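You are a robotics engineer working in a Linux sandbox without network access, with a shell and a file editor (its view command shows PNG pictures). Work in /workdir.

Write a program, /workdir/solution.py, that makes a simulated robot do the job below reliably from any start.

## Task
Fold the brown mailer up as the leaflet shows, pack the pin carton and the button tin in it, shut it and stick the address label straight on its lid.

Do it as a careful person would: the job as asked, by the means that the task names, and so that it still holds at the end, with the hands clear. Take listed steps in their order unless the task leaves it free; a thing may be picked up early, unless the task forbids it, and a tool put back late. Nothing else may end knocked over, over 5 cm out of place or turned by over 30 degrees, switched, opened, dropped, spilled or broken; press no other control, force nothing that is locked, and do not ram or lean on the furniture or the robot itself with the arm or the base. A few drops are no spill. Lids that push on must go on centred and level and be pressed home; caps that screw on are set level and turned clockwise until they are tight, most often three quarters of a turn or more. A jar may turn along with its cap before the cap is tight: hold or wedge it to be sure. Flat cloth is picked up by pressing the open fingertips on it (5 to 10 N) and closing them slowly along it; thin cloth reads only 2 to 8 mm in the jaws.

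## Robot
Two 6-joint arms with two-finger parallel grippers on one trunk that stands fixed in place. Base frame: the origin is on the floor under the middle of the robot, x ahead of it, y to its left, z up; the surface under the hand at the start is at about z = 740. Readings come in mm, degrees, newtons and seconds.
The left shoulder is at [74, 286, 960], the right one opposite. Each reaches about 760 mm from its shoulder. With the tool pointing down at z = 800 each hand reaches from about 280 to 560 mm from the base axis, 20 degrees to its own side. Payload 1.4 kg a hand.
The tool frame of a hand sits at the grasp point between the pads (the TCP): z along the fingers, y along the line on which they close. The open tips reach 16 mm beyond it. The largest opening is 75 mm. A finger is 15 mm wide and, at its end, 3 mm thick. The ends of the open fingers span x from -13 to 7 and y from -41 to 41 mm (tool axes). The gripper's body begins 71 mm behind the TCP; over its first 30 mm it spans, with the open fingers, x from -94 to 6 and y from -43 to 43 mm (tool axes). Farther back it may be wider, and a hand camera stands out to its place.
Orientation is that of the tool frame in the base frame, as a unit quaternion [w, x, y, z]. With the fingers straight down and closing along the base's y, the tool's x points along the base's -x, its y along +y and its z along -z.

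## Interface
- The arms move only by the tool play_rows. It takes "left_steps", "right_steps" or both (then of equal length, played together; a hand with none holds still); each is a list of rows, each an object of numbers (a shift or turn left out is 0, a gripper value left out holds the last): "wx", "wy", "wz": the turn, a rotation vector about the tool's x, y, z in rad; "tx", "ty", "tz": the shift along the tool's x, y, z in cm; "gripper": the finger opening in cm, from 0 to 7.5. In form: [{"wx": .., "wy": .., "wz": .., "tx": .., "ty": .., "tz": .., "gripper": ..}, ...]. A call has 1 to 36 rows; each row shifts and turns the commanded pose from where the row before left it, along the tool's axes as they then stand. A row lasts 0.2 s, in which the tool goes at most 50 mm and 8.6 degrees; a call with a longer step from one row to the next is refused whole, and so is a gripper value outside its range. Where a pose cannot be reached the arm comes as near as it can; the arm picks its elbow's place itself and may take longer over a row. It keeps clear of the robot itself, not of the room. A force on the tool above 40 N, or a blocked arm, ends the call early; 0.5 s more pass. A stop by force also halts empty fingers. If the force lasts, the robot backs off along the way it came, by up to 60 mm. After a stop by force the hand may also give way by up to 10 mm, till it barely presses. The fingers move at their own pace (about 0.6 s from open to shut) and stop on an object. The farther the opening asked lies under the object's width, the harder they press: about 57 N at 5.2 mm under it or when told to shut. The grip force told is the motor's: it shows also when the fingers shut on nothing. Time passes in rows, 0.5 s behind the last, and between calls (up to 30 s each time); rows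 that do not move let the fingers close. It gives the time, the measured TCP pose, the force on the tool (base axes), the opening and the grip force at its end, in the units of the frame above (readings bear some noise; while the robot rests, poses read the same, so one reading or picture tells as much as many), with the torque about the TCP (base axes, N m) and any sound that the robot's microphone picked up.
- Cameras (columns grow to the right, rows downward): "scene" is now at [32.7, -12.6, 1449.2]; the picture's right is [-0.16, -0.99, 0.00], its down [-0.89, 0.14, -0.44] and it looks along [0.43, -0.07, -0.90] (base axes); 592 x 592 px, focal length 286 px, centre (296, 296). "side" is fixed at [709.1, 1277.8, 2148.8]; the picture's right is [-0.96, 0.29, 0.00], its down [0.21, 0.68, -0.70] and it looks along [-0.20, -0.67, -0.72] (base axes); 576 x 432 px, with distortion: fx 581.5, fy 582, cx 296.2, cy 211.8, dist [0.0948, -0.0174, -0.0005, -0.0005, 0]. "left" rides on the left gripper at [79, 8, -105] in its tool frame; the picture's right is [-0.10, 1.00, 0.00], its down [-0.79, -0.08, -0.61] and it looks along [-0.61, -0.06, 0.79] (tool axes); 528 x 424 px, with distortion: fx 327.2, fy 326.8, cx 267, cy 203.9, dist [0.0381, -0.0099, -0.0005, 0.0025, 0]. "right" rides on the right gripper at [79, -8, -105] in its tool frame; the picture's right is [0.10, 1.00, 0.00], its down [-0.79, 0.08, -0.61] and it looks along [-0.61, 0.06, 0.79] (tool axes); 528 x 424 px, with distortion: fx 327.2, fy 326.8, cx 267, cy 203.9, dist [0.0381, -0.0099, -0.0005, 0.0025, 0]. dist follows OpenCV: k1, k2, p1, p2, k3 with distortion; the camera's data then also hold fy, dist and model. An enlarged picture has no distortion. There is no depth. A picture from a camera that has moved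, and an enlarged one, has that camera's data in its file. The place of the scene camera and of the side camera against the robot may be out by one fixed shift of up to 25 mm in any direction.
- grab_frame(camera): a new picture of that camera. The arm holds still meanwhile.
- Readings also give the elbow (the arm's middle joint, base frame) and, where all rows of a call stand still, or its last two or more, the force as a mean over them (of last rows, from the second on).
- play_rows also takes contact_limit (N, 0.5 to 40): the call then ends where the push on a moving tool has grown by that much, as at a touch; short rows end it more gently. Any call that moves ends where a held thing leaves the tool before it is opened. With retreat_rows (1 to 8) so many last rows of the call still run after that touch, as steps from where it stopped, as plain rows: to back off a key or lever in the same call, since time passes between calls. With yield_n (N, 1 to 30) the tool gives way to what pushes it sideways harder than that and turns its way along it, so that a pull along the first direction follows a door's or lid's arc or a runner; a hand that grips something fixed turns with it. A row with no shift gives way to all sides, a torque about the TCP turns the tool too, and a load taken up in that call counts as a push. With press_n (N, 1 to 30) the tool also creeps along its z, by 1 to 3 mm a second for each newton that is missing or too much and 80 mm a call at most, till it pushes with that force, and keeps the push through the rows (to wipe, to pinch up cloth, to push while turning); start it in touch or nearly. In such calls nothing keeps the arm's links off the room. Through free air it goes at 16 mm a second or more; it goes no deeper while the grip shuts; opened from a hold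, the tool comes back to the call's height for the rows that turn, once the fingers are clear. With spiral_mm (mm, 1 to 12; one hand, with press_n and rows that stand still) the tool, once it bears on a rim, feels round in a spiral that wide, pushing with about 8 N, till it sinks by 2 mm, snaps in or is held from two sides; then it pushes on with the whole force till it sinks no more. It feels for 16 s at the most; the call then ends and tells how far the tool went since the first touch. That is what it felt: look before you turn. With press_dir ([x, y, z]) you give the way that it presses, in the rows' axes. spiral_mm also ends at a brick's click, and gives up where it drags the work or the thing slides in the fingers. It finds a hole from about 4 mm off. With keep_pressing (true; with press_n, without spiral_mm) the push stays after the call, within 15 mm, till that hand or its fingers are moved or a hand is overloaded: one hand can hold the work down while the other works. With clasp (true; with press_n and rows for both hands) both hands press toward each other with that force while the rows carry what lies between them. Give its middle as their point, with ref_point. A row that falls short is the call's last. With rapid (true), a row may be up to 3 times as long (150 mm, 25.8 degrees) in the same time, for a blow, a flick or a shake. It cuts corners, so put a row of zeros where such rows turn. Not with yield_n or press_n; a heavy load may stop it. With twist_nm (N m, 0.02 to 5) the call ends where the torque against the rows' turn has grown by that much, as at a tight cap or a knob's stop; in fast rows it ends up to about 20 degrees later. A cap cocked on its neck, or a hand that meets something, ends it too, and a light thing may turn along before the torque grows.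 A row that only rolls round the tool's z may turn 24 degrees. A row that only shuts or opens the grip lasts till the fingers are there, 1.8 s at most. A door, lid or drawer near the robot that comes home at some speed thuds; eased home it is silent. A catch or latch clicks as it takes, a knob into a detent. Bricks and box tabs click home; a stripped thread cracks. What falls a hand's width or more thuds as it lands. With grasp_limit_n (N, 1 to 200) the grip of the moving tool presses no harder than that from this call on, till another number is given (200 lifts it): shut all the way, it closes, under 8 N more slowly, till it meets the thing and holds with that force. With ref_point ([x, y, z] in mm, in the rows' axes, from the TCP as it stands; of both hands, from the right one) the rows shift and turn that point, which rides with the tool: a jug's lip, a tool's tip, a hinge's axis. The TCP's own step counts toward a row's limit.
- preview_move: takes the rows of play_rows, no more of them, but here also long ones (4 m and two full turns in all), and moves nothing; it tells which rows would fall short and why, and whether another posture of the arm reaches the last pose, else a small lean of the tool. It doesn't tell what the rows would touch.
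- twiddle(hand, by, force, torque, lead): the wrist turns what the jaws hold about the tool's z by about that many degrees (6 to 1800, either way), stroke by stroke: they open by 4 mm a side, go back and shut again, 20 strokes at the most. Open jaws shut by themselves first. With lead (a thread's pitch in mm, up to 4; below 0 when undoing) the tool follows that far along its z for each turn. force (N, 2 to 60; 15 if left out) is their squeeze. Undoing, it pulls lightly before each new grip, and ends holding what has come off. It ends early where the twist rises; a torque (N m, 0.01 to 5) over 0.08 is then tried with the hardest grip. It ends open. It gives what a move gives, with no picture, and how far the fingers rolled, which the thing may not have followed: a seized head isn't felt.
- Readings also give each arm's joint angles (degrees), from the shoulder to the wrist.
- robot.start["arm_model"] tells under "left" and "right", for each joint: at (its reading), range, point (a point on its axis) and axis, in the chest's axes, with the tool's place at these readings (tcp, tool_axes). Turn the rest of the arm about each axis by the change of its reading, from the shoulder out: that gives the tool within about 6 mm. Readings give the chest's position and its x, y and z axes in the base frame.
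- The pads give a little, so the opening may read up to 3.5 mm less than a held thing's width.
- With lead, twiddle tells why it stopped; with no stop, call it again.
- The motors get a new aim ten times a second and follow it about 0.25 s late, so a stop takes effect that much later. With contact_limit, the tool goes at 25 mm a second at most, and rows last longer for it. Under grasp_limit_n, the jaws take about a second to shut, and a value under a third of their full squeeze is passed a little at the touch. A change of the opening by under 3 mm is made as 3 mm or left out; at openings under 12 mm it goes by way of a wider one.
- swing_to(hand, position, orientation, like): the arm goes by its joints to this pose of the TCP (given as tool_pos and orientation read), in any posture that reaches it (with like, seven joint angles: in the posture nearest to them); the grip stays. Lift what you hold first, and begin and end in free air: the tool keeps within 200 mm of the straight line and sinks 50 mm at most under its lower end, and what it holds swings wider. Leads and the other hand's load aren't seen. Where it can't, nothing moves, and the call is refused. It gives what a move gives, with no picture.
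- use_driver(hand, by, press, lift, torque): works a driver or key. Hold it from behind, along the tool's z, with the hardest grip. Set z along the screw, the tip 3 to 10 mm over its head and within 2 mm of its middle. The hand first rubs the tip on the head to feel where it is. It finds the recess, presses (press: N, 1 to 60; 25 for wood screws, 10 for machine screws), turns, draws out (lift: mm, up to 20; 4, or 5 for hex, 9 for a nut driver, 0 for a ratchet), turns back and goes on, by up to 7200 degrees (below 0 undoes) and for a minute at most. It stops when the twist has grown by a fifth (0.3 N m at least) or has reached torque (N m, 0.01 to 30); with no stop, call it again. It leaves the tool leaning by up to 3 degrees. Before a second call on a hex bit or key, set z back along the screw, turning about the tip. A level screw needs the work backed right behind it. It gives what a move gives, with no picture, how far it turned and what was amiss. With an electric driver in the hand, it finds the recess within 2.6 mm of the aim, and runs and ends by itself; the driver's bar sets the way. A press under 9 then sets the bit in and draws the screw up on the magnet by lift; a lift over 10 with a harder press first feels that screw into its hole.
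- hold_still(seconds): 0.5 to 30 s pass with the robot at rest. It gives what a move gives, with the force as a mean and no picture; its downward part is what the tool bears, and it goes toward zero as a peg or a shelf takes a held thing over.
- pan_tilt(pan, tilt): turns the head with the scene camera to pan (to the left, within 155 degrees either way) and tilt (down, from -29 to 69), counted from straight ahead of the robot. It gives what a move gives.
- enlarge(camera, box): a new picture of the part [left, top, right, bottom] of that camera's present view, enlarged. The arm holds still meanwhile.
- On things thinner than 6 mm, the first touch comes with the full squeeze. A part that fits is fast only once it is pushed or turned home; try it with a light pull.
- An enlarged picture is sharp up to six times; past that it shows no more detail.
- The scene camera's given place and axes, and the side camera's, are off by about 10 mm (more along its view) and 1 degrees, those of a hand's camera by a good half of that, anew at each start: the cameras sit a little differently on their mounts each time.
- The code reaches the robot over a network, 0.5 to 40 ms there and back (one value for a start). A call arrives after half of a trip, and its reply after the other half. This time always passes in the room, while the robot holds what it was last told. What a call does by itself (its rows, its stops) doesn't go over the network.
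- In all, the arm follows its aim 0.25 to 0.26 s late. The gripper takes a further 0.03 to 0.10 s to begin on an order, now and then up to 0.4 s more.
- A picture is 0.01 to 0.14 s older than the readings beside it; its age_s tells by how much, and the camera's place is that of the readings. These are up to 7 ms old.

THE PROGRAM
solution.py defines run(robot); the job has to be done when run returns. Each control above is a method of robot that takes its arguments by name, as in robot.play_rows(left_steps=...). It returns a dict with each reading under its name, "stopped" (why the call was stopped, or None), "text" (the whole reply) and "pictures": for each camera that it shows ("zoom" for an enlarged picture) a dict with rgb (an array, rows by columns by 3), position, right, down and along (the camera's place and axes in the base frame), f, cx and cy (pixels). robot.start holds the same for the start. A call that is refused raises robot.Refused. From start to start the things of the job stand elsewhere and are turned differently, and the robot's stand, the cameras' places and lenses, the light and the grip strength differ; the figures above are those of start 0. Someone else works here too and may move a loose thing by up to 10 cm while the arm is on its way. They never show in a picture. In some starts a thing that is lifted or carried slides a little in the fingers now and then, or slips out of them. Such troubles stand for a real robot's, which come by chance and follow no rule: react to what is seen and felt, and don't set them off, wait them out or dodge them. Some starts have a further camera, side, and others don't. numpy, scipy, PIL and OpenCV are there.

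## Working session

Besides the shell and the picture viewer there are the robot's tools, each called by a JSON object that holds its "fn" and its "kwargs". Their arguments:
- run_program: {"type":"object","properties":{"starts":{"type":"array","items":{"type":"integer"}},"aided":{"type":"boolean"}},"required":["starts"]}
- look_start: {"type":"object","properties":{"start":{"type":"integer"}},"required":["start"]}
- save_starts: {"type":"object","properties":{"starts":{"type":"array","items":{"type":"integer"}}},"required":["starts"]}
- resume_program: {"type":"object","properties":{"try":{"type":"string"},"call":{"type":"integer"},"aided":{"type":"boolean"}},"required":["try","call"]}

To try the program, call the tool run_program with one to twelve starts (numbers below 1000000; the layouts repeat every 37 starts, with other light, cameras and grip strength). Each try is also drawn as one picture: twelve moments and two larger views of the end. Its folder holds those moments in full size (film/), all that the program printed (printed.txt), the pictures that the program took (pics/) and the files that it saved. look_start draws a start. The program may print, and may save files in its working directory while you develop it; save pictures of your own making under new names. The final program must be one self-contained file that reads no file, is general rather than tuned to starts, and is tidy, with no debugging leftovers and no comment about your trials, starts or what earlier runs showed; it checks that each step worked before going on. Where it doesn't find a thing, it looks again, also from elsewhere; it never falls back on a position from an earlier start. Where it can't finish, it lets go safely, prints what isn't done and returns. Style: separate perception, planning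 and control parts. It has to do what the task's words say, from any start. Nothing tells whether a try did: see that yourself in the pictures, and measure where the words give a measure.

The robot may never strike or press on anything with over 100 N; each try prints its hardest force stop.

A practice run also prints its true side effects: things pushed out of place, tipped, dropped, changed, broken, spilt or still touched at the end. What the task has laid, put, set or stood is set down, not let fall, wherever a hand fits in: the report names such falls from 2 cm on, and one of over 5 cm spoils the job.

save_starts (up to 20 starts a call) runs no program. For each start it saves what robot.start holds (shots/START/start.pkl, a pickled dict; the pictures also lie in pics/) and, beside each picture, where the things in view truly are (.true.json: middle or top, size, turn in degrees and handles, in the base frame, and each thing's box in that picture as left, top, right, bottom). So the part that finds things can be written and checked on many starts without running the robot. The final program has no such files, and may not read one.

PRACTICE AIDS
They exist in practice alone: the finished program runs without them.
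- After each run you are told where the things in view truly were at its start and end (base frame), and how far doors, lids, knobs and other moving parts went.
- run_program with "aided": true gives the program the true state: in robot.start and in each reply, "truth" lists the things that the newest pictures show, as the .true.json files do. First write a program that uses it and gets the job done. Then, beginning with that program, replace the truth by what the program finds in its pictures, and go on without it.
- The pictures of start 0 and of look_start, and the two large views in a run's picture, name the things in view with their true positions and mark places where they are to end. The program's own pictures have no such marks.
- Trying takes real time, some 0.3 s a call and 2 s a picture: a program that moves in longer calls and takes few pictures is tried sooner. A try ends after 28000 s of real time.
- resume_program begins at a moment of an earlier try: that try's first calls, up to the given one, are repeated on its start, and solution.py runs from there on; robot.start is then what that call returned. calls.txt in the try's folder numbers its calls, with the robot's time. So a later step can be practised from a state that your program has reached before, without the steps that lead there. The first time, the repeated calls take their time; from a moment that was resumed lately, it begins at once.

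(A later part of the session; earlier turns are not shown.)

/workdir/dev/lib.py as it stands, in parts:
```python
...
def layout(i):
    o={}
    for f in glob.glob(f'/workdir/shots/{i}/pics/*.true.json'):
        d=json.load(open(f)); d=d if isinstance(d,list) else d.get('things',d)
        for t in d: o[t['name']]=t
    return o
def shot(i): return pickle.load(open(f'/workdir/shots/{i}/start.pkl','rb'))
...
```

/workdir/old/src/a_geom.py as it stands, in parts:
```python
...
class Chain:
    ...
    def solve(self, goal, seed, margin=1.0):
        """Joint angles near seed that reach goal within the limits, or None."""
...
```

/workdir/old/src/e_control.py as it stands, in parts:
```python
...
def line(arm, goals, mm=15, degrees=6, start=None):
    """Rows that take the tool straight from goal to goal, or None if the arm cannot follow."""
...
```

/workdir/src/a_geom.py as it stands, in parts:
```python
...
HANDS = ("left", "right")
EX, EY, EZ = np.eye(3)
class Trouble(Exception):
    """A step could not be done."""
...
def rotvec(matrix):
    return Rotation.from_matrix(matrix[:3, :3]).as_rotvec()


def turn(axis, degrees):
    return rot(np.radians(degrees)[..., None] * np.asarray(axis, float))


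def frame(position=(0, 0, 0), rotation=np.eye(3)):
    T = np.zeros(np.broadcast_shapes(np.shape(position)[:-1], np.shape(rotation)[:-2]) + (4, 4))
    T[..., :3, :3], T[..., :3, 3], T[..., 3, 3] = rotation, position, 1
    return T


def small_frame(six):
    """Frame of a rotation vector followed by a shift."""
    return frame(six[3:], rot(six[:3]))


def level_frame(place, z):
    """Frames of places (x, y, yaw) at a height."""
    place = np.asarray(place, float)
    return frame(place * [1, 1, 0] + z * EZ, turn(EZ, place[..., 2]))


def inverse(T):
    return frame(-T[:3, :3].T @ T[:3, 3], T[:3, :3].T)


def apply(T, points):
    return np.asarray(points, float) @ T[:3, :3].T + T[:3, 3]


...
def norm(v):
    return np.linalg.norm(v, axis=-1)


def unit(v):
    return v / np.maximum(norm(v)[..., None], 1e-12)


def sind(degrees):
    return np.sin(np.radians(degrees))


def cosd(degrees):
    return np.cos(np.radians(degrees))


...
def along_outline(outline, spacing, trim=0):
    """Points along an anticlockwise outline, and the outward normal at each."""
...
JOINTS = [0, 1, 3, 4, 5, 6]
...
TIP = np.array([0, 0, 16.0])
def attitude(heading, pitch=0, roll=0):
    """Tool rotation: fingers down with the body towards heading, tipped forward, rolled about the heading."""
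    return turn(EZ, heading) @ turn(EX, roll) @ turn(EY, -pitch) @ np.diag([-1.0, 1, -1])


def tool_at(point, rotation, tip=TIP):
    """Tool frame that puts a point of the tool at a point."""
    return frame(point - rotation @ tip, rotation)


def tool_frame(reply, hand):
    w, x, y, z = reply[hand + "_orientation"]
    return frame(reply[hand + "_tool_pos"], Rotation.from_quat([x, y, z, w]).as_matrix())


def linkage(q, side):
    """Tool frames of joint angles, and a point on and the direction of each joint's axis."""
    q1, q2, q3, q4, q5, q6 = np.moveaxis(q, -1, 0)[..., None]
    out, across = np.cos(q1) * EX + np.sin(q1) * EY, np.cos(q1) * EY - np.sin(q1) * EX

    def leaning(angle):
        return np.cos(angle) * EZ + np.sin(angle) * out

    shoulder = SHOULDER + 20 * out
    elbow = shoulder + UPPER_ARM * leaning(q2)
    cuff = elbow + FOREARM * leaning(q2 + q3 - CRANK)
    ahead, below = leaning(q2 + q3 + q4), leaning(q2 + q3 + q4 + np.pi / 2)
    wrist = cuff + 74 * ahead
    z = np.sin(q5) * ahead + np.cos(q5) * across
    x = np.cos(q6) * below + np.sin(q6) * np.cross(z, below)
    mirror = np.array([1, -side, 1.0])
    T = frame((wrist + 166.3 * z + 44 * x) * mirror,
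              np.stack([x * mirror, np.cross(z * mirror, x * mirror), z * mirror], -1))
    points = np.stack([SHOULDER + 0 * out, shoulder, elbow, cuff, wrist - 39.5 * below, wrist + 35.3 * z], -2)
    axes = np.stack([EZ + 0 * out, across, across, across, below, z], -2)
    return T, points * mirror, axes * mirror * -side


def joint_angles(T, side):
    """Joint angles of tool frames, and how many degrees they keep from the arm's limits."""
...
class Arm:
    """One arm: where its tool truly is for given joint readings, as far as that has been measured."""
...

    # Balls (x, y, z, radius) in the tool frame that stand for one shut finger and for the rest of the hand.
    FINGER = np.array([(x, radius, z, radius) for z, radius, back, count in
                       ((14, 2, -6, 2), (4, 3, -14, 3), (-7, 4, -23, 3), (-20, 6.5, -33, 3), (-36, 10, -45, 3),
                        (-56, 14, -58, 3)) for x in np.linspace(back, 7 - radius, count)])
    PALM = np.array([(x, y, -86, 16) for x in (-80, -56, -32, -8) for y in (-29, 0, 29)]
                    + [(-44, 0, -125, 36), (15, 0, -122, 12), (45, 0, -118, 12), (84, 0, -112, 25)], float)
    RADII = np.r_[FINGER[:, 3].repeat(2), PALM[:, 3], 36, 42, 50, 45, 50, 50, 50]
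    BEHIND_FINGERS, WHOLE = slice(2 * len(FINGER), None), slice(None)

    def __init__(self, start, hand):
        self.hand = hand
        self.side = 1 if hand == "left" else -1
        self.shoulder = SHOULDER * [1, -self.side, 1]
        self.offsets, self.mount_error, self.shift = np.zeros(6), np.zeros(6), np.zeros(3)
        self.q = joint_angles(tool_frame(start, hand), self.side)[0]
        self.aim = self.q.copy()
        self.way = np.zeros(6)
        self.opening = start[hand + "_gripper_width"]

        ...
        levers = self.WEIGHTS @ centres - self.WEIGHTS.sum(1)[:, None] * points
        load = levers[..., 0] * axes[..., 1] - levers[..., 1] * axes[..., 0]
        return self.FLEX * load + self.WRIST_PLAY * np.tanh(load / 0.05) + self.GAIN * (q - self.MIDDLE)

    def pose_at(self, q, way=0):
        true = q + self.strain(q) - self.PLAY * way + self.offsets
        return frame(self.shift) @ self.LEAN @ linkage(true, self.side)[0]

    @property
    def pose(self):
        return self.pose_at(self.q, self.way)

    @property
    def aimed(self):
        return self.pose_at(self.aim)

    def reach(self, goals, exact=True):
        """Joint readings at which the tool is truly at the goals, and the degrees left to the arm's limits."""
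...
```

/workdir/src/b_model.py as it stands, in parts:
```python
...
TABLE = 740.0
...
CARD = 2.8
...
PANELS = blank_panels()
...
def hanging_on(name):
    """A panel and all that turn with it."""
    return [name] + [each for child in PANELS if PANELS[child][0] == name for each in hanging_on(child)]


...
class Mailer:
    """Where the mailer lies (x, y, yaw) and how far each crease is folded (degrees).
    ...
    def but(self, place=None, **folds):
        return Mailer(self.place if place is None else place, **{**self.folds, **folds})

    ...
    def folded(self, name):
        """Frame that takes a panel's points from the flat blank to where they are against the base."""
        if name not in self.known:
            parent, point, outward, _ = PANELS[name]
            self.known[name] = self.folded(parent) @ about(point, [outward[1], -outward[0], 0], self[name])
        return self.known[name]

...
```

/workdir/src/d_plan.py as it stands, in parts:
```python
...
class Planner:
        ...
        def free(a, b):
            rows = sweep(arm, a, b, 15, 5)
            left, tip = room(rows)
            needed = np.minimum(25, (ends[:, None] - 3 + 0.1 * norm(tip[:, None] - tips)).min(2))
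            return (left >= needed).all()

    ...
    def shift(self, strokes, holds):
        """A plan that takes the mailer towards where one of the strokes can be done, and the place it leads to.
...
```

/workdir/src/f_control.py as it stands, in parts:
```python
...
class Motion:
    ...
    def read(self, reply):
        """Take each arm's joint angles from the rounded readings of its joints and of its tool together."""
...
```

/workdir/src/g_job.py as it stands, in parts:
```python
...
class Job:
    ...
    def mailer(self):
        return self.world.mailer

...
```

View /tmp/m.png

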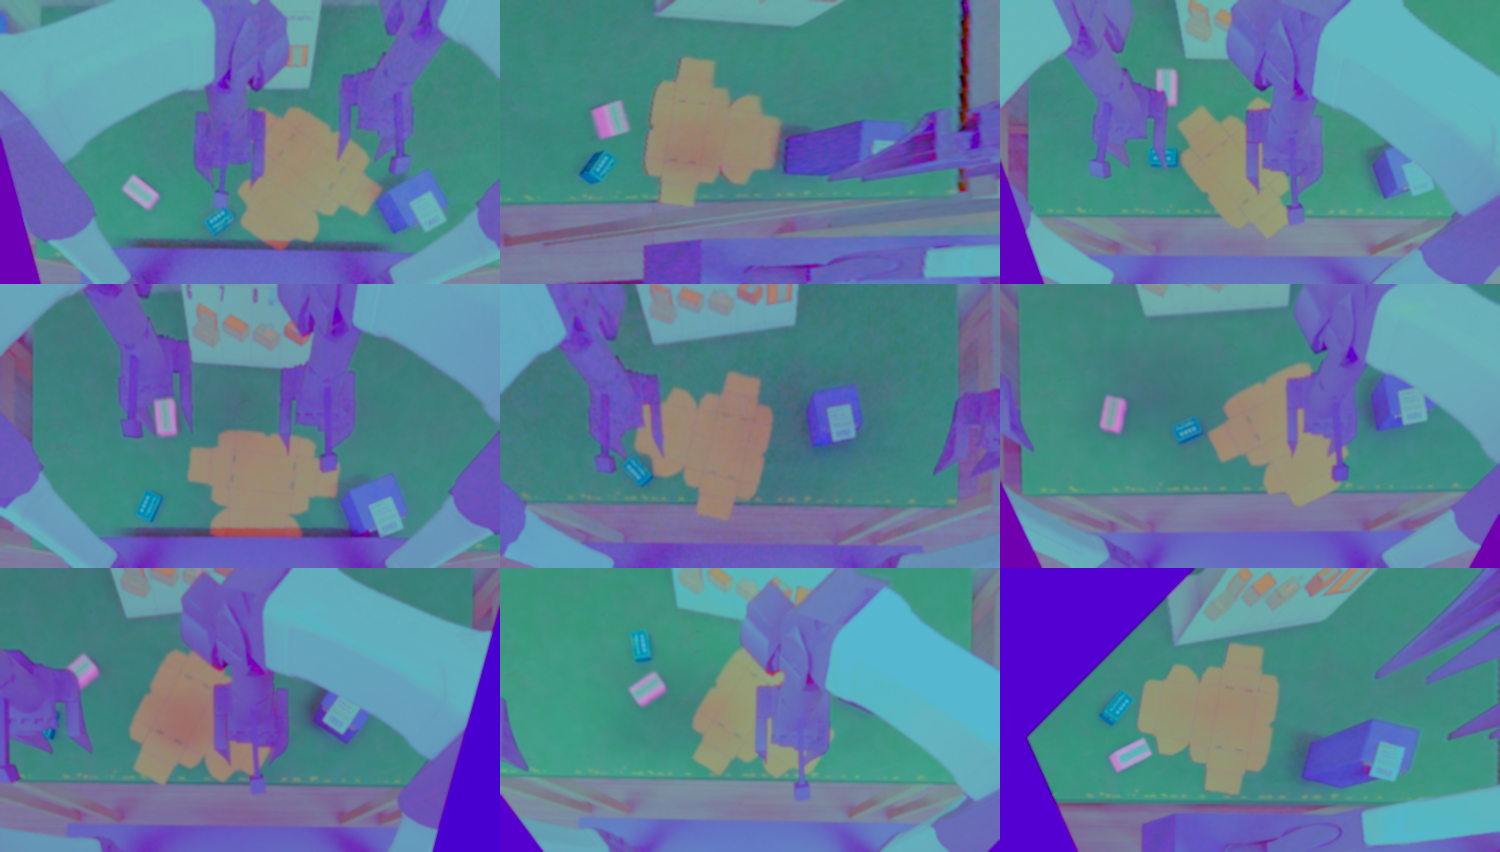

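```bash
cd /workdir && cat > src/c_see.py <<'E'


# =========================================================================== perception: pictures

# Tints, as log(red / green) and log(blue / green), once a camera's colours are balanced on the table.
TABLE_TINT = np.array([-0.11, -0.29])


def tint_of(colours):
    logs = np.log(colours + 4)
    return logs[..., ::2] - logs[..., 1:2]


def soft_step(values, low, high):
    return np.clip((values - low) / (high - low), 0, 1)


def table_grid(xs, ys, z=TABLE):
    return np.stack(np.meshgrid(xs, ys, z, indexing="ij"), -1)[:, :, 0].astype(float)


class View:
    """A picture without distortion, the frame of its camera, and where the robot is not in the way."""

    def __init__(self, picture, T, robot_balls=(), balance=None):
        self.T, self.f, self.middle = T, picture["f"], np.array([picture["cx"], picture["cy"]]) - 0.5
        self.colours = cv2.GaussianBlur(picture["rgb"].astype(np.float32), (0, 0), 0.8)
        self.free = np.ones(self.colours.shape[:2], np.uint8)
        for balls, part in product(robot_balls, Arm.PARTS):
            self.cover(balls[part], Arm.RADII[part] + 2)
        self.balance = self.table_balance() if balance is None else balance
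        self.colours *= self.balance
        self.tint = tint_of(self.colours)

    def cover(self, centres, radii):
        ahead = self.depth(centres) > radii + 12
        rim = turn(EZ, np.arange(0, 360, 30))[..., 0] @ self.T[:3, :3].T
        if ahead.any():
            pixels = self.project(centres[ahead, None] + radii[ahead, None, None] * rim).reshape(-1, 2)
            cv2.fillConvexPoly(self.free, cv2.convexHull(np.clip(pixels, -9000, 9000).astype(np.int32)), 0)

    def table_balance(self):
        """Factors that give the table, as the commonest greenish colour, its usual tint and brightness."""
        grid = table_grid(np.arange(330, 700, 4), np.arange(-560, 560, 4))
        colours = self.at(self.colours, grid)[self.at(self.free, grid) > 0]
        tints = tint_of(colours)
        near = norm(tints - TABLE_TINT) < 0.2
        if near.sum() < 300:
            raise Trouble("the table is not to be seen")
        for _ in range(3):
            near = norm(tints - np.median(tints[near], 0)) < 0.07
        return 110 * np.exp([TABLE_TINT[0], 0, TABLE_TINT[1]]) / np.median(colours[near], 0)

    def depth(self, points):
        return (points - self.T[:3, 3]) @ self.T[:3, 2]

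    def project(self, points):
        local = (points - self.T[:3, 3]) @ self.T[:3, :3]
        return local[..., :2] / np.maximum(local[..., 2:], 1) * self.f + self.middle

    def rays(self, pixels):
        return (pixels - self.middle) / self.f @ self.T[:3, :2].T + self.T[:3, 2]

    def pick(self, image, pixels):
        """Values of an image at the nearest pixels; zero outside it and where the robot is."""
        rows, columns = self.free.shape
        u, v = np.moveaxis(np.rint(pixels).astype(int), -1, 0)
        inside = (u >= 0) & (u < columns) & (v >= 0) & (v < rows)
        u, v = u * inside, v * inside
        return (image[v, u].T * (inside * self.free[v, u]).T).T

    def at(self, image, points):
        return self.pick(image, self.project(points))

    @cached_property
    def card(self):
        """From 0 to 1, how much each pixel looks like card."""
        red, blue = np.moveaxis(self.tint, -1, 0)
        return soft_step(red - blue, 0.42, 0.58) * soft_step(red, 0.08, 0.18)

    @cached_property
    def table(self):
        return soft_step(norm(self.tint - TABLE_TINT), 0.16, 0.08)

    @cached_property
    def brown(self):
        """How much of the card's colour there is in each pixel: none in the table, in grey and in the card's cut edges."""
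        return self.colours @ np.float32([1, -0.6, -0.4])


# =========================================================================== perception: the mailer

class Blank:
    """Points along the panels' edges and on their faces, and a chart of the panels with a cell for each mm."""

    CORNER = np.array([-220, -120])

    def __init__(self):
        self.chart = np.full((400, 440), -1, np.int8)
        rims = []
        for index, (_, _, _, outline) in enumerate(PANELS.values()):
            cv2.fillPoly(self.chart, [np.rint(outline[:, :2] - self.CORNER).astype(np.int32)], index)
            points, normals = along_outline(outline, 6, 2)
            rims.append(np.c_[points, normals, np.full(len(points), index)])
        rims = np.vstack(rims)
        rims = rims[(abs(rims[:, 0]) < 214) | (abs(abs(rims[:, 1]) - 29) > 12)]  # the tabs are left out
        self.points, self.normals, self.panel = rims[:, :3], rims[:, 3:6], rims[:, 6].astype(int)
        rows, columns = np.nonzero(self.chart[::12, ::12] >= 0)
        self.faces = np.c_[12 * np.c_[columns, rows] + self.CORNER, 0 * rows]
        self.face_panel = self.chart[12 * rows, 12 * columns]
        self.hanging = np.array([[each in hanging_on(name) for name in PANELS] for each in PANELS])

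    def hits(self, frames, eye, rays):
        """For each panel and ray, at what depth they meet; infinite where they do not."""
        local = frames[:, :3, :3].transpose(0, 2, 1)
        eyes, rays = local @ (eye - frames[:, :3, 3])[..., None], local @ rays.T
        depth = -eyes[:, 2] / (rays[:, 2] + 1e-9)
        x, y = (np.clip(eyes[:, i] + depth * rays[:, i] - self.CORNER[i] + 0.5, 0, size - 1).astype(int)
                for i, size in enumerate(self.chart.shape[::-1]))
        return np.where(self.chart[y, x] == np.arange(len(frames))[:, None], depth, np.inf)


BLANK = Blank()
Edges = namedtuple("Edges", "panel points pixels outward length bare")
Edges.__doc__ = """Points on the edges that a view should show; bare ones have no card behind them."""


def panel_frames(mailer):
    return mailer.base @ np.array([mailer.folded(name) for name in PANELS])


def placed(frames, points):
    return np.einsum("nij,nj->ni", frames[:, :3, :3], points) + frames[:, :3, 3]


def visible_edges(view, frames):
    eye, own = view.T[:3, 3], frames[BLANK.panel]
    points, faces = placed(own, BLANK.points), own[:, :3, 2]
    facing = np.sign(((eye - points) * faces).sum(1))[:, None]
    points = points + facing * faces * CARD / 2
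    tangents = own[:, :3, 1] * BLANK.normals[:, :1] - own[:, :3, 0] * BLANK.normals[:, 1:2]
    pixels, depth = view.project(points), view.depth(points)
    along = (view.project(points + tangents) - pixels) * facing
    outward, scale = unit(along)[:, ::-1] * [-1, 1], view.f / depth
    middles = view.project(points - facing * faces * CARD / 2)
    inside, outside = (BLANK.hits(frames, eye, view.rays(middles + mm * scale[:, None] * outward)) for mm in (-2.5, 3.5))
    behind, far = outside.argmin(0), outside.min(0)
    flush = (abs((frames[behind, :3, 2] * faces).sum(1)) > 0.85) & (far < depth + 9)
    seen = (inside.argmin(0) == BLANK.panel) & np.isfinite(inside.min(0)) & ~flush & (far > depth - 6)
    seen &= view.pick(view.free, pixels) > 0
    return Edges(*(each[seen] for each in (BLANK.panel, points, pixels, outward, norm(along) / scale, np.isinf(far))))


def measure_edges(view, edges, reach):
    """For each edge point, how far outward (mm) the picture shows the edge, in what direction, and how surely."""
    scale, offsets = view.f / view.depth(edges.points), np.linspace(-reach - 1, reach + 1, int(4 * reach) + 9)
    pixels = edges.pixels[:, None] + (offsets * scale[:, None])[..., None] * edges.outward[:, None]
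    inner, outer = (map_coordinates(view.brown, (pixels + step * edges.outward[:, None]).T[::-1], order=1, mode="nearest").T
                    for step in (-1.2, 1.2))
    fall = np.where(edges.bare[:, None], inner - outer, np.maximum(inner - outer, 0.7 * (outer - inner)))
    fall *= view.pick(view.card, pixels - 3 * edges.outward[:, None]) > 0.3
    rows, best = np.arange(len(fall)), (fall * (1 - 0.5 * abs(offsets) / reach))[:, 1:-1].argmax(1) + 1
    a, b, c = (fall[rows, best + i] for i in (-1, 0, 1))
    found = offsets[best] + (offsets[1] - offsets[0]) * np.clip((a - c) / np.minimum(2 * (a - 2 * b + c), -1e-6), -1, 1)
    sure = soft_step(b / (np.maximum(inner, outer)[rows, best].clip(0) + 8), 0.05, 0.2) * (abs(found) < reach)
    rays = view.rays(edges.pixels)
    across = view.rays(edges.pixels + edges.outward) - rays
    direction = unit(np.cross(rays, np.cross(across, view.T[:3, 2])))
    return found * (direction * unit(across)).sum(1), direction, sure * edges.length * np.where(edges.bare, 1, 0.5)


def twist_rates(points, directions, centre):
    """How far points move along directions for each part of a small turn about a centre, and of a shift."""
    return np.c_[np.cross(points - centre, directions), directions]


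def twist_about(centre, six):
    return frame(centre) @ small_frame(six) @ frame(-centre)


def likely_place(views, mailer, places):
    """That one of the places at which most of the mailer lies on what looks like card, and the share that does."""
    points = placed(np.array([mailer.folded(name) for name in PANELS])[BLANK.face_panel], BLANK.faces)[::2]
    shares = []
    for chunk in np.array_split(places, len(places) // 2000 + 1):
        bases = level_frame(chunk, TABLE + CARD / 2)
        spots = points @ bases[:, :3, :3].transpose(0, 2, 1) + bases[:, None, :3, 3]
        shares.append(np.mean([view.at(view.card - (1 + view.table) / 2, spots).mean(1) for view in views], 0))
    shares = np.concatenate(shares)
    return places[shares.argmax()], 2 * shares.max()


def places_around(place, mm, degrees, count=9, turns=9):
    shifts = np.linspace(-mm, mm, count)
    return place + np.array(list(product(shifts, shifts, np.linspace(-degrees, degrees, turns))))


def locate(views, mailer, mm, degrees):
    """Where the mailer lies, within so many mm and degrees of where it is thought to, and how well that fits."""
    found = []
    for yaw in np.arange(-(degrees // 30), degrees // 30 + 1) * 30:
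        place = mailer.place + yaw * EZ
        for search in ((mm, 10, 2 * int(mm / 30) + 3, 3), (18, 9, 7, 7), (5, 2, 5, 5)):
            place, share = likely_place(views, mailer, places_around(place, *search))
        found.append((share, tuple(place)))
    share, place = max(found)
    return mailer.but(place), share


def camera_by_blank(view, mailer):
    """Move a view's camera to where it must be to see the mailer as it does.

    Gives the covariance of that frame about the mailer's base, or None if too little of the mailer is seen.
    """
    centre, frames = mailer.base[:3, 3], panel_frames(mailer)
    for reach in (22, 16, 12, 8, 5, 3, 2, 2):
        edges = visible_edges(view, frames)
        if len(edges.panel) < 60:
            return None
        misses, directions, sure = measure_edges(view, edges, reach)
        rates, step = twist_rates(edges.points, directions, centre), np.zeros(6)
        for _ in range(4):
            weighted = rates.T * sure / (1 + ((misses - rates @ step) / (reach / 5)) ** 2)
            information = weighted @ rates + np.diag([300] * 3 + [0.002] * 3)
            step = np.linalg.solve(information, weighted @ misses)
        view.T = inverse(twist_about(centre, step)) @ view.T
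    return np.linalg.inv(information) if sure @ (abs(misses) < 1) > 0.6 * edges.length.sum() else None


# =========================================================================== perception: calibration

Sighting = namedtuple("Sighting", "arm q way camera spread")


def calibrate(arms, sightings, mailer):
    """Fit the arms' errors and the mailer's place to sightings, which hold camera frames against the mailer's base."""
    expected = np.r_[np.radians([0.5, 0.5, 0.5, 2.5, 2.5, 2.5, 0.35, 0.35, 0.35]), 4, 4, 4, 7, 7, 4]
    noise = np.diag(np.r_[np.radians([0.08] * 3), [0.5] * 3] ** 2)
    weights = [np.linalg.inv(np.linalg.cholesky(each.spread + noise)) for each in sightings]

    def misses(values):
        for arm, errors in zip(arms, values[3:].reshape(2, -1) * expected):
            arm.offsets, arm.mount_error, arm.shift = np.split(errors, [6, 12])
        base, rows = mailer.but(mailer.place + values[:3]).base, []
        for (arm, q, way, camera, _), weight in zip(sightings, weights):
            miss = base @ camera @ inverse(arm.camera_at(q, way))
            six = weight @ np.r_[rotvec(miss), apply(miss, base[:3, 3]) - base[:3, 3]]
            rows.append(six / (1 + norm(six) / 12) ** 0.6)
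        return np.r_[np.ravel(rows), values[3:], values[:3] / 40]

    values = least_squares(misses, np.zeros(33), method="lm", xtol=1e-4, ftol=1e-4).x
    misses(values)
    return mailer.but(mailer.place + values[:3])
E
python3 - <<'E'
p='/workdir/src/a_geom.py'; s=open(p).read()
s=s.replace('''slice(2 * len(FINGER), None), slice(None)
''','''slice(2 * len(FINGER), None), slice(None)
    PARTS = np.s_[0:34:2, 1:34:2, 34:47, 47:50, 50:52, 52:]  # the fingers, the palm, the camera, the wrist and the forearm
''')
s=s.replace('''        self.q = joint_angles(tool_frame(start, hand), self.side)[0]
''','''        self.mount = inverse(tool_frame(start, hand)) @ camera_frame(start["pictures"][hand])
        self.q = joint_angles(tool_frame(start, hand), self.side)[0]
''')
s=s.replace('''    @property
    def pose(self):''','''    def camera_at(self, q, way=0):
        return self.pose_at(q, way) @ self.mount @ small_frame(self.mount_error)

    @property
    def pose(self):''')
s=s.replace('''def linkage(q, side):''','''def camera_frame(picture):
    axes = np.c_[picture["right"], picture["down"], picture["along"]]
    return frame(picture["position"], Rotation.from_matrix(axes).as_matrix())


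def linkage(q, side):''')
open(p,'w').write(s)
E
cat > /tmp/a.py <<'E'
exec(open('/workdir/dev/lib.py').read())
def und(p):
    K=np.array([[p['f'],0,p['cx']-.5],[0,p['fy'],p['cy']-.5],[0,0,1]]); K2=K.copy(); K2[1,1]=p['f']
    return {**p,'rgb':cv2.undistort(p['rgb'],K,np.array(p['dist']),None,K2)}
for n in (1,9,28):
    st,log=pickle.load(open(f'runs/005_start{n}/log.pkl','rb')); arms=[Arm(st,h) for h in HANDS]; b=st['truth'][0]; m=Mailer([*b['centre'][:2],b['yaw']])
    S=[];bal={};t=time.time();bad=0
    for k,e in enumerate(log):
        a=arms[e['h']=='right']; q=np.radians(e['r2'][e['h']+'_joint angles'])[JOINTS]; way=np.clip((e['q']-e['q0'])/.004,-1,1)
        v=View(und(e['p']),a.camera_at(q,way),a.balls(q,75),bal.get(e['h'])); bal[e['h']]=v.balance
        m2,sh=locate([v],m,45,0); v.T=m.base@inverse(m2.base)@v.T
        C=camera_by_blank(v,m)
        if k==3:
            im=np.clip(v.colours,0,255).astype('u1')[...,::-1].copy(); im[v.free==0,0]=200; E=visible_edges(v,panel_frames(m))
            for p_,o in zip(E.pixels,E.outward): cv2.line(im,tuple(p_.astype(int)),tuple((p_+5*o).astype(int)),(0,0,255))
            cv2.imwrite(f'/tmp/v{n}.png',np.vstack([im,np.dstack([0*v.card,v.table,v.card])*255]))
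        if C is None: bad+=1; continue
        S.append(Sighting(a,q,way,inverse(m.base)@v.T,C))
    print(n,len(S),bad,time.time()-t); t=time.time()
    m3=calibrate(arms,S,m); print(m.place,m3.place,time.time()-t)
    for a in arms: print(np.degrees(a.offsets),np.degrees(a.mount_error[:3]),a.mount_error[3:],a.shift)
    pickle.dump(([(s.arm.hand,*s[1:]) for s in S],m.place),open(f'/tmp/sight{n}.pkl','wb'))
cv2.imwrite('/tmp/m.png',np.hstack([cv2.imread(f'/tmp/v{n}.png') for n in (1,9,28)]))
E
python3 /tmp/a.py
```

```text
1 70 20 4.452507734298706
[483.  -1.  78.] [478.9   5.4  78.5] 6.039282321929932
[-0.3 -0.2  0.3  3.3  0.1 -3.1] [-0.3  0.4  0.3] [6.6 1.7 4.7] [ 6.7  1.1 -2.4]
[ 0.4 -0.   0.4 -1.3 -0.3  3.9] [ 0.5 -0.   0.1] [-3.7  6.4 -0. ] [-6.6 -1.3  0.7]
9 84 6 4.719112873077393
[393. 115. -86.] [395.3 118.7 -85.6] 6.328159809112549
[-0.5 -0.1  0.1 -1.4 -0.4 -0.2] [0.1 0.2 0.2] [-1.1 -2.6 -1.2] [-4.6  1.5 -0.9]
[-0.5 -0.   0.5 -0.7 -2.5  0.1] [-0.2 -0.3 -0.2] [-2.9  0.7  8.4] [ 4.6 -1.6 -0.3]
28 84 6 4.891082048416138
[403.  -1. -98.] [404.3  -5.  -97.6] 7.690131187438965
[ 0.3  0.1 -0.4 -1.9 -0.4  1.8] [ 0.2 -0.2 -0.2] [ 0.4 -2.   2. ] [-7.3  1.4 -0.9]
[ 0.2 -0.1  0.2  1.4  0.9 -2.5] [-0.7  0.2 -0. ] [ 5.3 -0.8 -1.3] [ 7.3 -1.2 -2.8][ WARN:0@0.818] global loadsave.cpp:1063 imwrite_ Unsupported depth image for selected encoder is fallbacked to CV_8U.
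```

View /tmp/m.png

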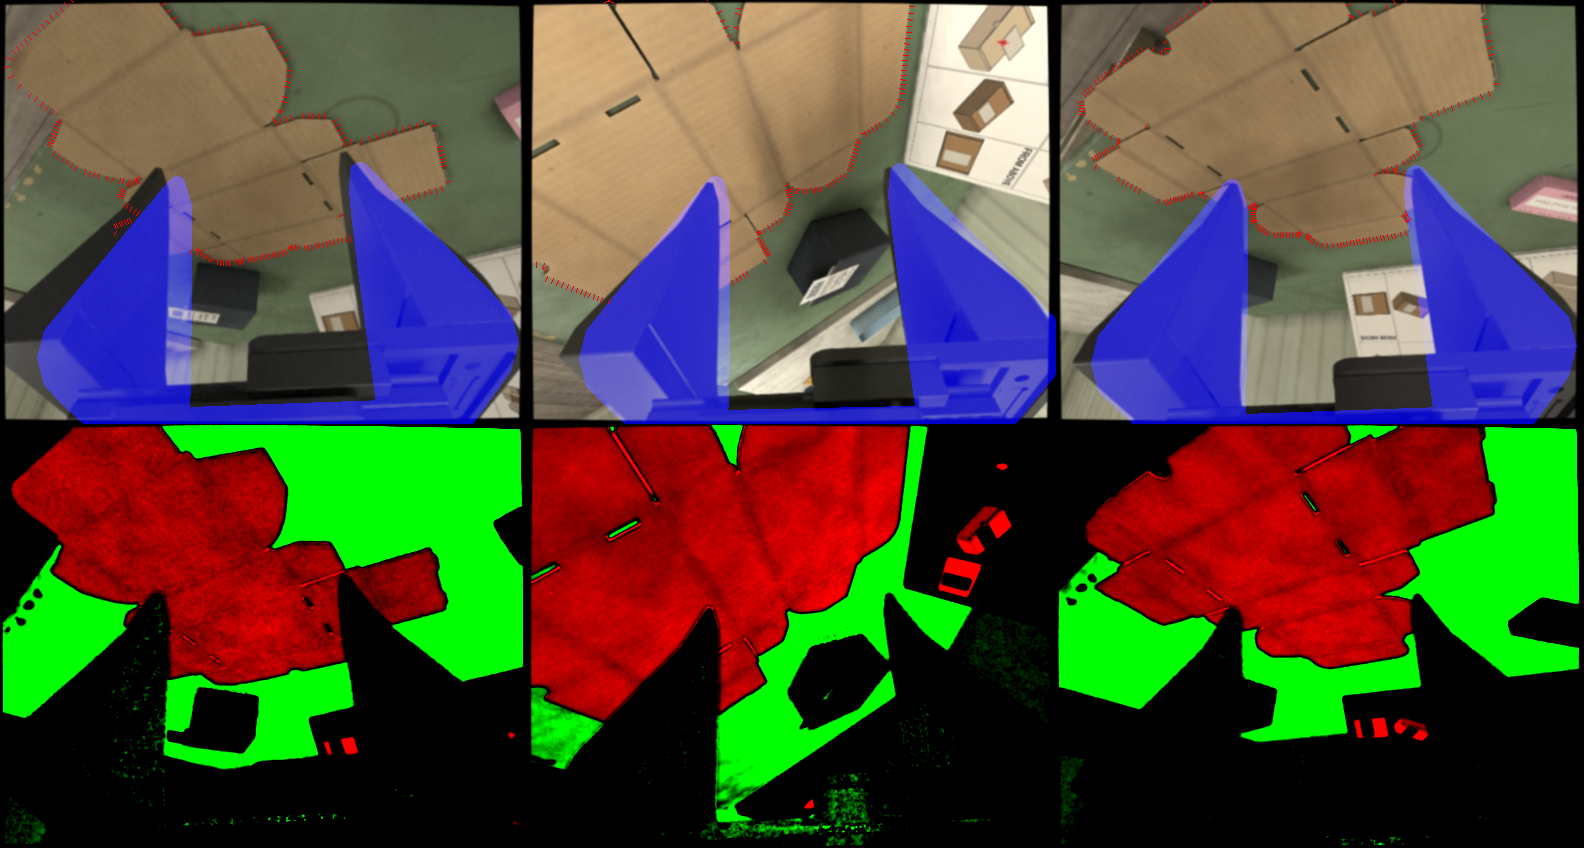

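```bash
cd /workdir && cat > /tmp/a.py <<'E'
exec(open('/workdir/dev/lib.py').read())
np.set_printoptions(precision=2)
rng=np.random.default_rng(0)
for n in (9,28):
    st,log=pickle.load(open(f'runs/005_start{n}/log.pkl','rb')); arms=[Arm(st,h) for h in HANDS]
    S,pl=pickle.load(open(f'/tmp/sight{n}.pkl','rb')); S=[Sighting(arms[s[0]=='right'],*s[1:]) for s in S]; m=Mailer(pl)
    Q=[]
    for a in arms:
        T=np.array([tool_at(rng.uniform([330,-150,745],[560,150,860]),attitude(rng.uniform(-130,130),rng.uniform(0,55),rng.uniform(-40,40))) for _ in range(400)])
        q,s=a.reach(T); Q.append(q[s>3])
    def tips(S):
        mm=calibrate(arms,S,m); return np.vstack([(inverse(mm.base)@a.pose_at(q)@np.r_[TIP,1])[:,:3] for a,q in zip(arms,Q)])
    ref=tips(S)
    for k in (5,8,12):
        o=[]
        for rep in range(4):
            sub=[]
            for a in arms:
                c=[s for s in S if s.arm is a]; ch=[c[rng.integers(len(c))]]
                while len(ch)<k: ch.append(max(c,key=lambda s:min(norm(s.q-t.q) for t in ch)))
                sub+=ch
            d=tips(sub)-ref; o.append(np.r_[np.sqrt((d**2).mean(0)),norm(d).max()])
        print(n,k,np.mean(o,0),np.max(o,0))
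R=[]
for i in range(40):
    st=shot(i)
    for c,p in st['pictures'].items():
        try: v=View(p,camera_frame(p))
        except Trouble: continue
        b=layout(i)['brown mailer'];m=Mailer([*b['centre'][:2],b['yaw']]);P=apply(m.base,BLANK.faces)
        t=v.at(v.tint,P); k=(t[:,0]-t[:,1]>.38)&(t[:,0]>.08)
        if k.sum()>200: R.append((i,c,*np.median(t[k],0),*np.percentile(t[k]@[1,-1],[5,95]),np.median(v.at(v.colours,P)[k,1])))
for c in ('scene','side','left','right'):
    A=np.array([r[2:] for r in R if r[1]==c]); print(c,len(A),A.min(0),A.mean(0),A.max(0))
E
python3 /tmp/a.py
```

```text
9 5 [0.73 0.79 0.97 2.62] [0.77 1.01 1.13 2.96]
9 8 [0.27 0.57 0.63 1.69] [0.36 0.68 0.75 1.99]
9 12 [0.26 0.32 0.49 1.01] [0.46 0.4  0.74 1.29]
28 5 [0.41 0.68 1.11 2.23] [0.53 0.9  1.73 2.83]
28 8 [0.35 0.45 0.77 1.6 ] [0.48 0.59 1.28 2.24]
28 12 [0.35 0.34 0.47 1.54] [0.38 0.38 0.63 1.75]
scene 40 [  0.17  -0.33   0.41   0.52 106.46] [  0.2   -0.32   0.45   0.57 122.74] [  0.21  -0.31   0.5    0.72 139.09]
side 40 [ 0.15 -0.4   0.39  0.51 99.05] [  0.18  -0.33   0.45   0.55 120.79] [  0.2   -0.31   0.5    0.75 143.14]
left 36 [  0.17  -0.33   0.43   0.51 110.51] [  0.2   -0.32   0.48   0.55 125.56] [  0.22  -0.31   0.5    0.6  146.79]
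right 36 [  0.17  -0.33   0.44   0.52 115.48] [  0.19  -0.32   0.47   0.55 128.62] [  0.21  -0.31   0.49   0.57 149.87]
```

```bash
cd /workdir && python3 - <<'E'
p='/workdir/src/c_see.py'; s=open(p).read()
s=s.replace("soft_step(red - blue, 0.42, 0.58) * soft_step(red, 0.08, 0.18)","soft_step(red - blue, 0.33, 0.44) * soft_step(red, 0.07, 0.14)")
open(p,'w').write(s)
p='/workdir/src/a_geom.py'; s=open(p).read()
s=s.replace('''def tool_frame(reply, hand):''','''def looking_at(point, rotation, distance):
    """Tool frame in which the hand's camera sees a point from a distance, clear of the fingers."""
    return tool_at(point, rotation, np.array([80 - distance * sind(20), 0, distance * cosd(20) - 105]))


def tool_frame(reply, hand):''')
open(p,'w').write(s)
E
cat > /tmp/a.py <<'E'
exec(open('/workdir/dev/lib.py').read())
st=shot(1); a=Arm(st,'left')
for h in (-50,-60,-70,-80):
  for p in (15,25,35):
    for d in (500,560):
        T=looking_at(np.array([455,0,800.]),attitude(h,p),d); q,s=a.reach(T); B=a.balls(q,75)[0]
        print(h,p,d,T[:3,3],apply(T,[80,0,-105]),np.degrees(q),round(s),'min y',(B[:,1]-Arm.RADII).min().round())
E
python3 /tmp/a.py
```

```text
-50 15 500 [ 337.8  139.7 1128.9] [ 270.7  219.7 1209.6] [ 29.6  19.8  43.8 102.1  84.4 -19.7] -14 min y 61.0
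-50 15 560 [ 315.7  166.  1178. ] [ 248.5  246.1 1258.7] [ 27.2  28.6  13.9 123.5  83.8 -22. ] -35 min y 89.0
-50 25 500 [ 302.9  181.3 1092.2] [ 227.7  270.8 1153.6] [ 22.8  -7.3  86.3  78.4  78.5 -24.8] 10 min y 112.0
-50 25 560 [ 275.6  213.8 1134.6] [ 200.5  303.3 1196. ] [ 17.5  -9.2  76.5  91.2  76.6 -30. ] -3 min y 145.0
-50 35 500 [ 272.6  217.4 1046.7] [ 191.7  313.8 1086.8] [ 11.9 -26.3 113.   64.5  69.  -32.7] 24 min y 158.0
-50 35 560 [ 241.   255.1 1081.1] [ 160.1  351.4 1121.2] [ -0.1 -29.2 105.2  79.9  63.7 -44.5] 8 min y 196.0
-60 15 500 [ 363.8  157.9 1128.9] [ 311.6  248.4 1209.6] [ 24.7  26.5  33.2 107.7  81.  -34.3] -20 min y 80.0
-60 15 560 [ 346.6  187.7 1178. ] [ 294.4  278.2 1258.7] [ 21.   30.6  13.9 123.6  80.3 -37.9] -36 min y 114.0
-60 25 500 [ 336.7  205.  1092.2] [ 278.2  306.2 1153.6] [ 14.6  -0.2  79.2  82.8  72.2 -42.6] 5 min y 140.0
-60 25 560 [ 315.4  241.7 1134.6] [ 257.   342.9 1196. ] [  7.5  -0.   67.6  96.5  70.2 -49.7] -9 min y 177.0
-60 35 500 [ 313.1  245.8 1046.7] [ 250.2  354.7 1086.8] [  0.8 -14.4 104.4  70.3  60.3 -54. ] 18 min y 192.0
-60 35 560 [ 288.5  288.4 1081.1] [ 225.6  397.3 1121.2] [-11.  -14.3  95.5  86.1  57.1 -67.3] 2 min y 234.0
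-70 15 500 [ 392.6  171.3 1128.9] [ 356.9  269.5 1209.6] [ 20.9  38.1  13.9 117.9  78.4 -48.1] -30 min y 96.0
-70 15 560 [ 380.9  203.7 1178. ] [ 345.1  301.8 1258.7] [ 16.4  33.3  13.9 123.6  77.7 -52.6] -36 min y 132.0
-70 25 500 [ 374.1  222.4 1092.2] [ 334.1  332.2 1153.6] [  9.1   9.9  67.6  89.6  68.1 -58.4] -2 min y 162.0
-70 25 560 [ 359.5  262.3 1134.6] [ 319.6  372.1 1196. ] [  1.9  13.3  51.8 105.1  66.7 -66.2] -17 min y 202.0
-70 35 500 [ 357.9  266.7 1046.7] [ 314.9  384.9 1086.8] [ -4.5  -0.1  91.4  78.2  56.3 -71.4] 10 min y 220.0
-70 35 560 [ 341.1  312.9 1081.1] [ 298.1  431.1 1121.2] [-14.5   2.2  80.6  93.4  55.2 -83.3] -5 min y 257.0
-80 15 500 [ 423.3  179.6 1128.9] [ 405.2  282.4 1209.6] [ 18.1  40.5  13.9 118.2  76.5 -61. ] -30 min y 110.0
-80 15 560 [ 417.4  213.5 1178. ] [ 399.2  316.3 1258.7] [ 13.4  36.4  13.9 123.6  76.  -65.9] -36 min y 146.0
-80 25 500 [ 413.9  233.1 1092.2] [ 393.6  348.2 1153.6] [  6.1  23.6  48.8 100.1  65.8 -72.4] -12 min y 176.0
-80 25 560 [ 406.5  274.9 1134.6] [ 386.2  390.  1196. ] [ -0.7  37.2  13.9 124.5  65.2 -79.8] -37 min y 218.0
-80 35 500 [ 405.7  279.5 1046.7] [ 383.9  403.4 1086.8] [ -6.3  15.6  73.1  88.8  55.  -85.6] -1 min y 240.0
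-80 35 560 [ 397.2  327.9 1081.1] [ 375.3  451.8 1121.2] [-14.5  21.   57.5 105.   55.1 -95.6] -17 min y 279.0
```

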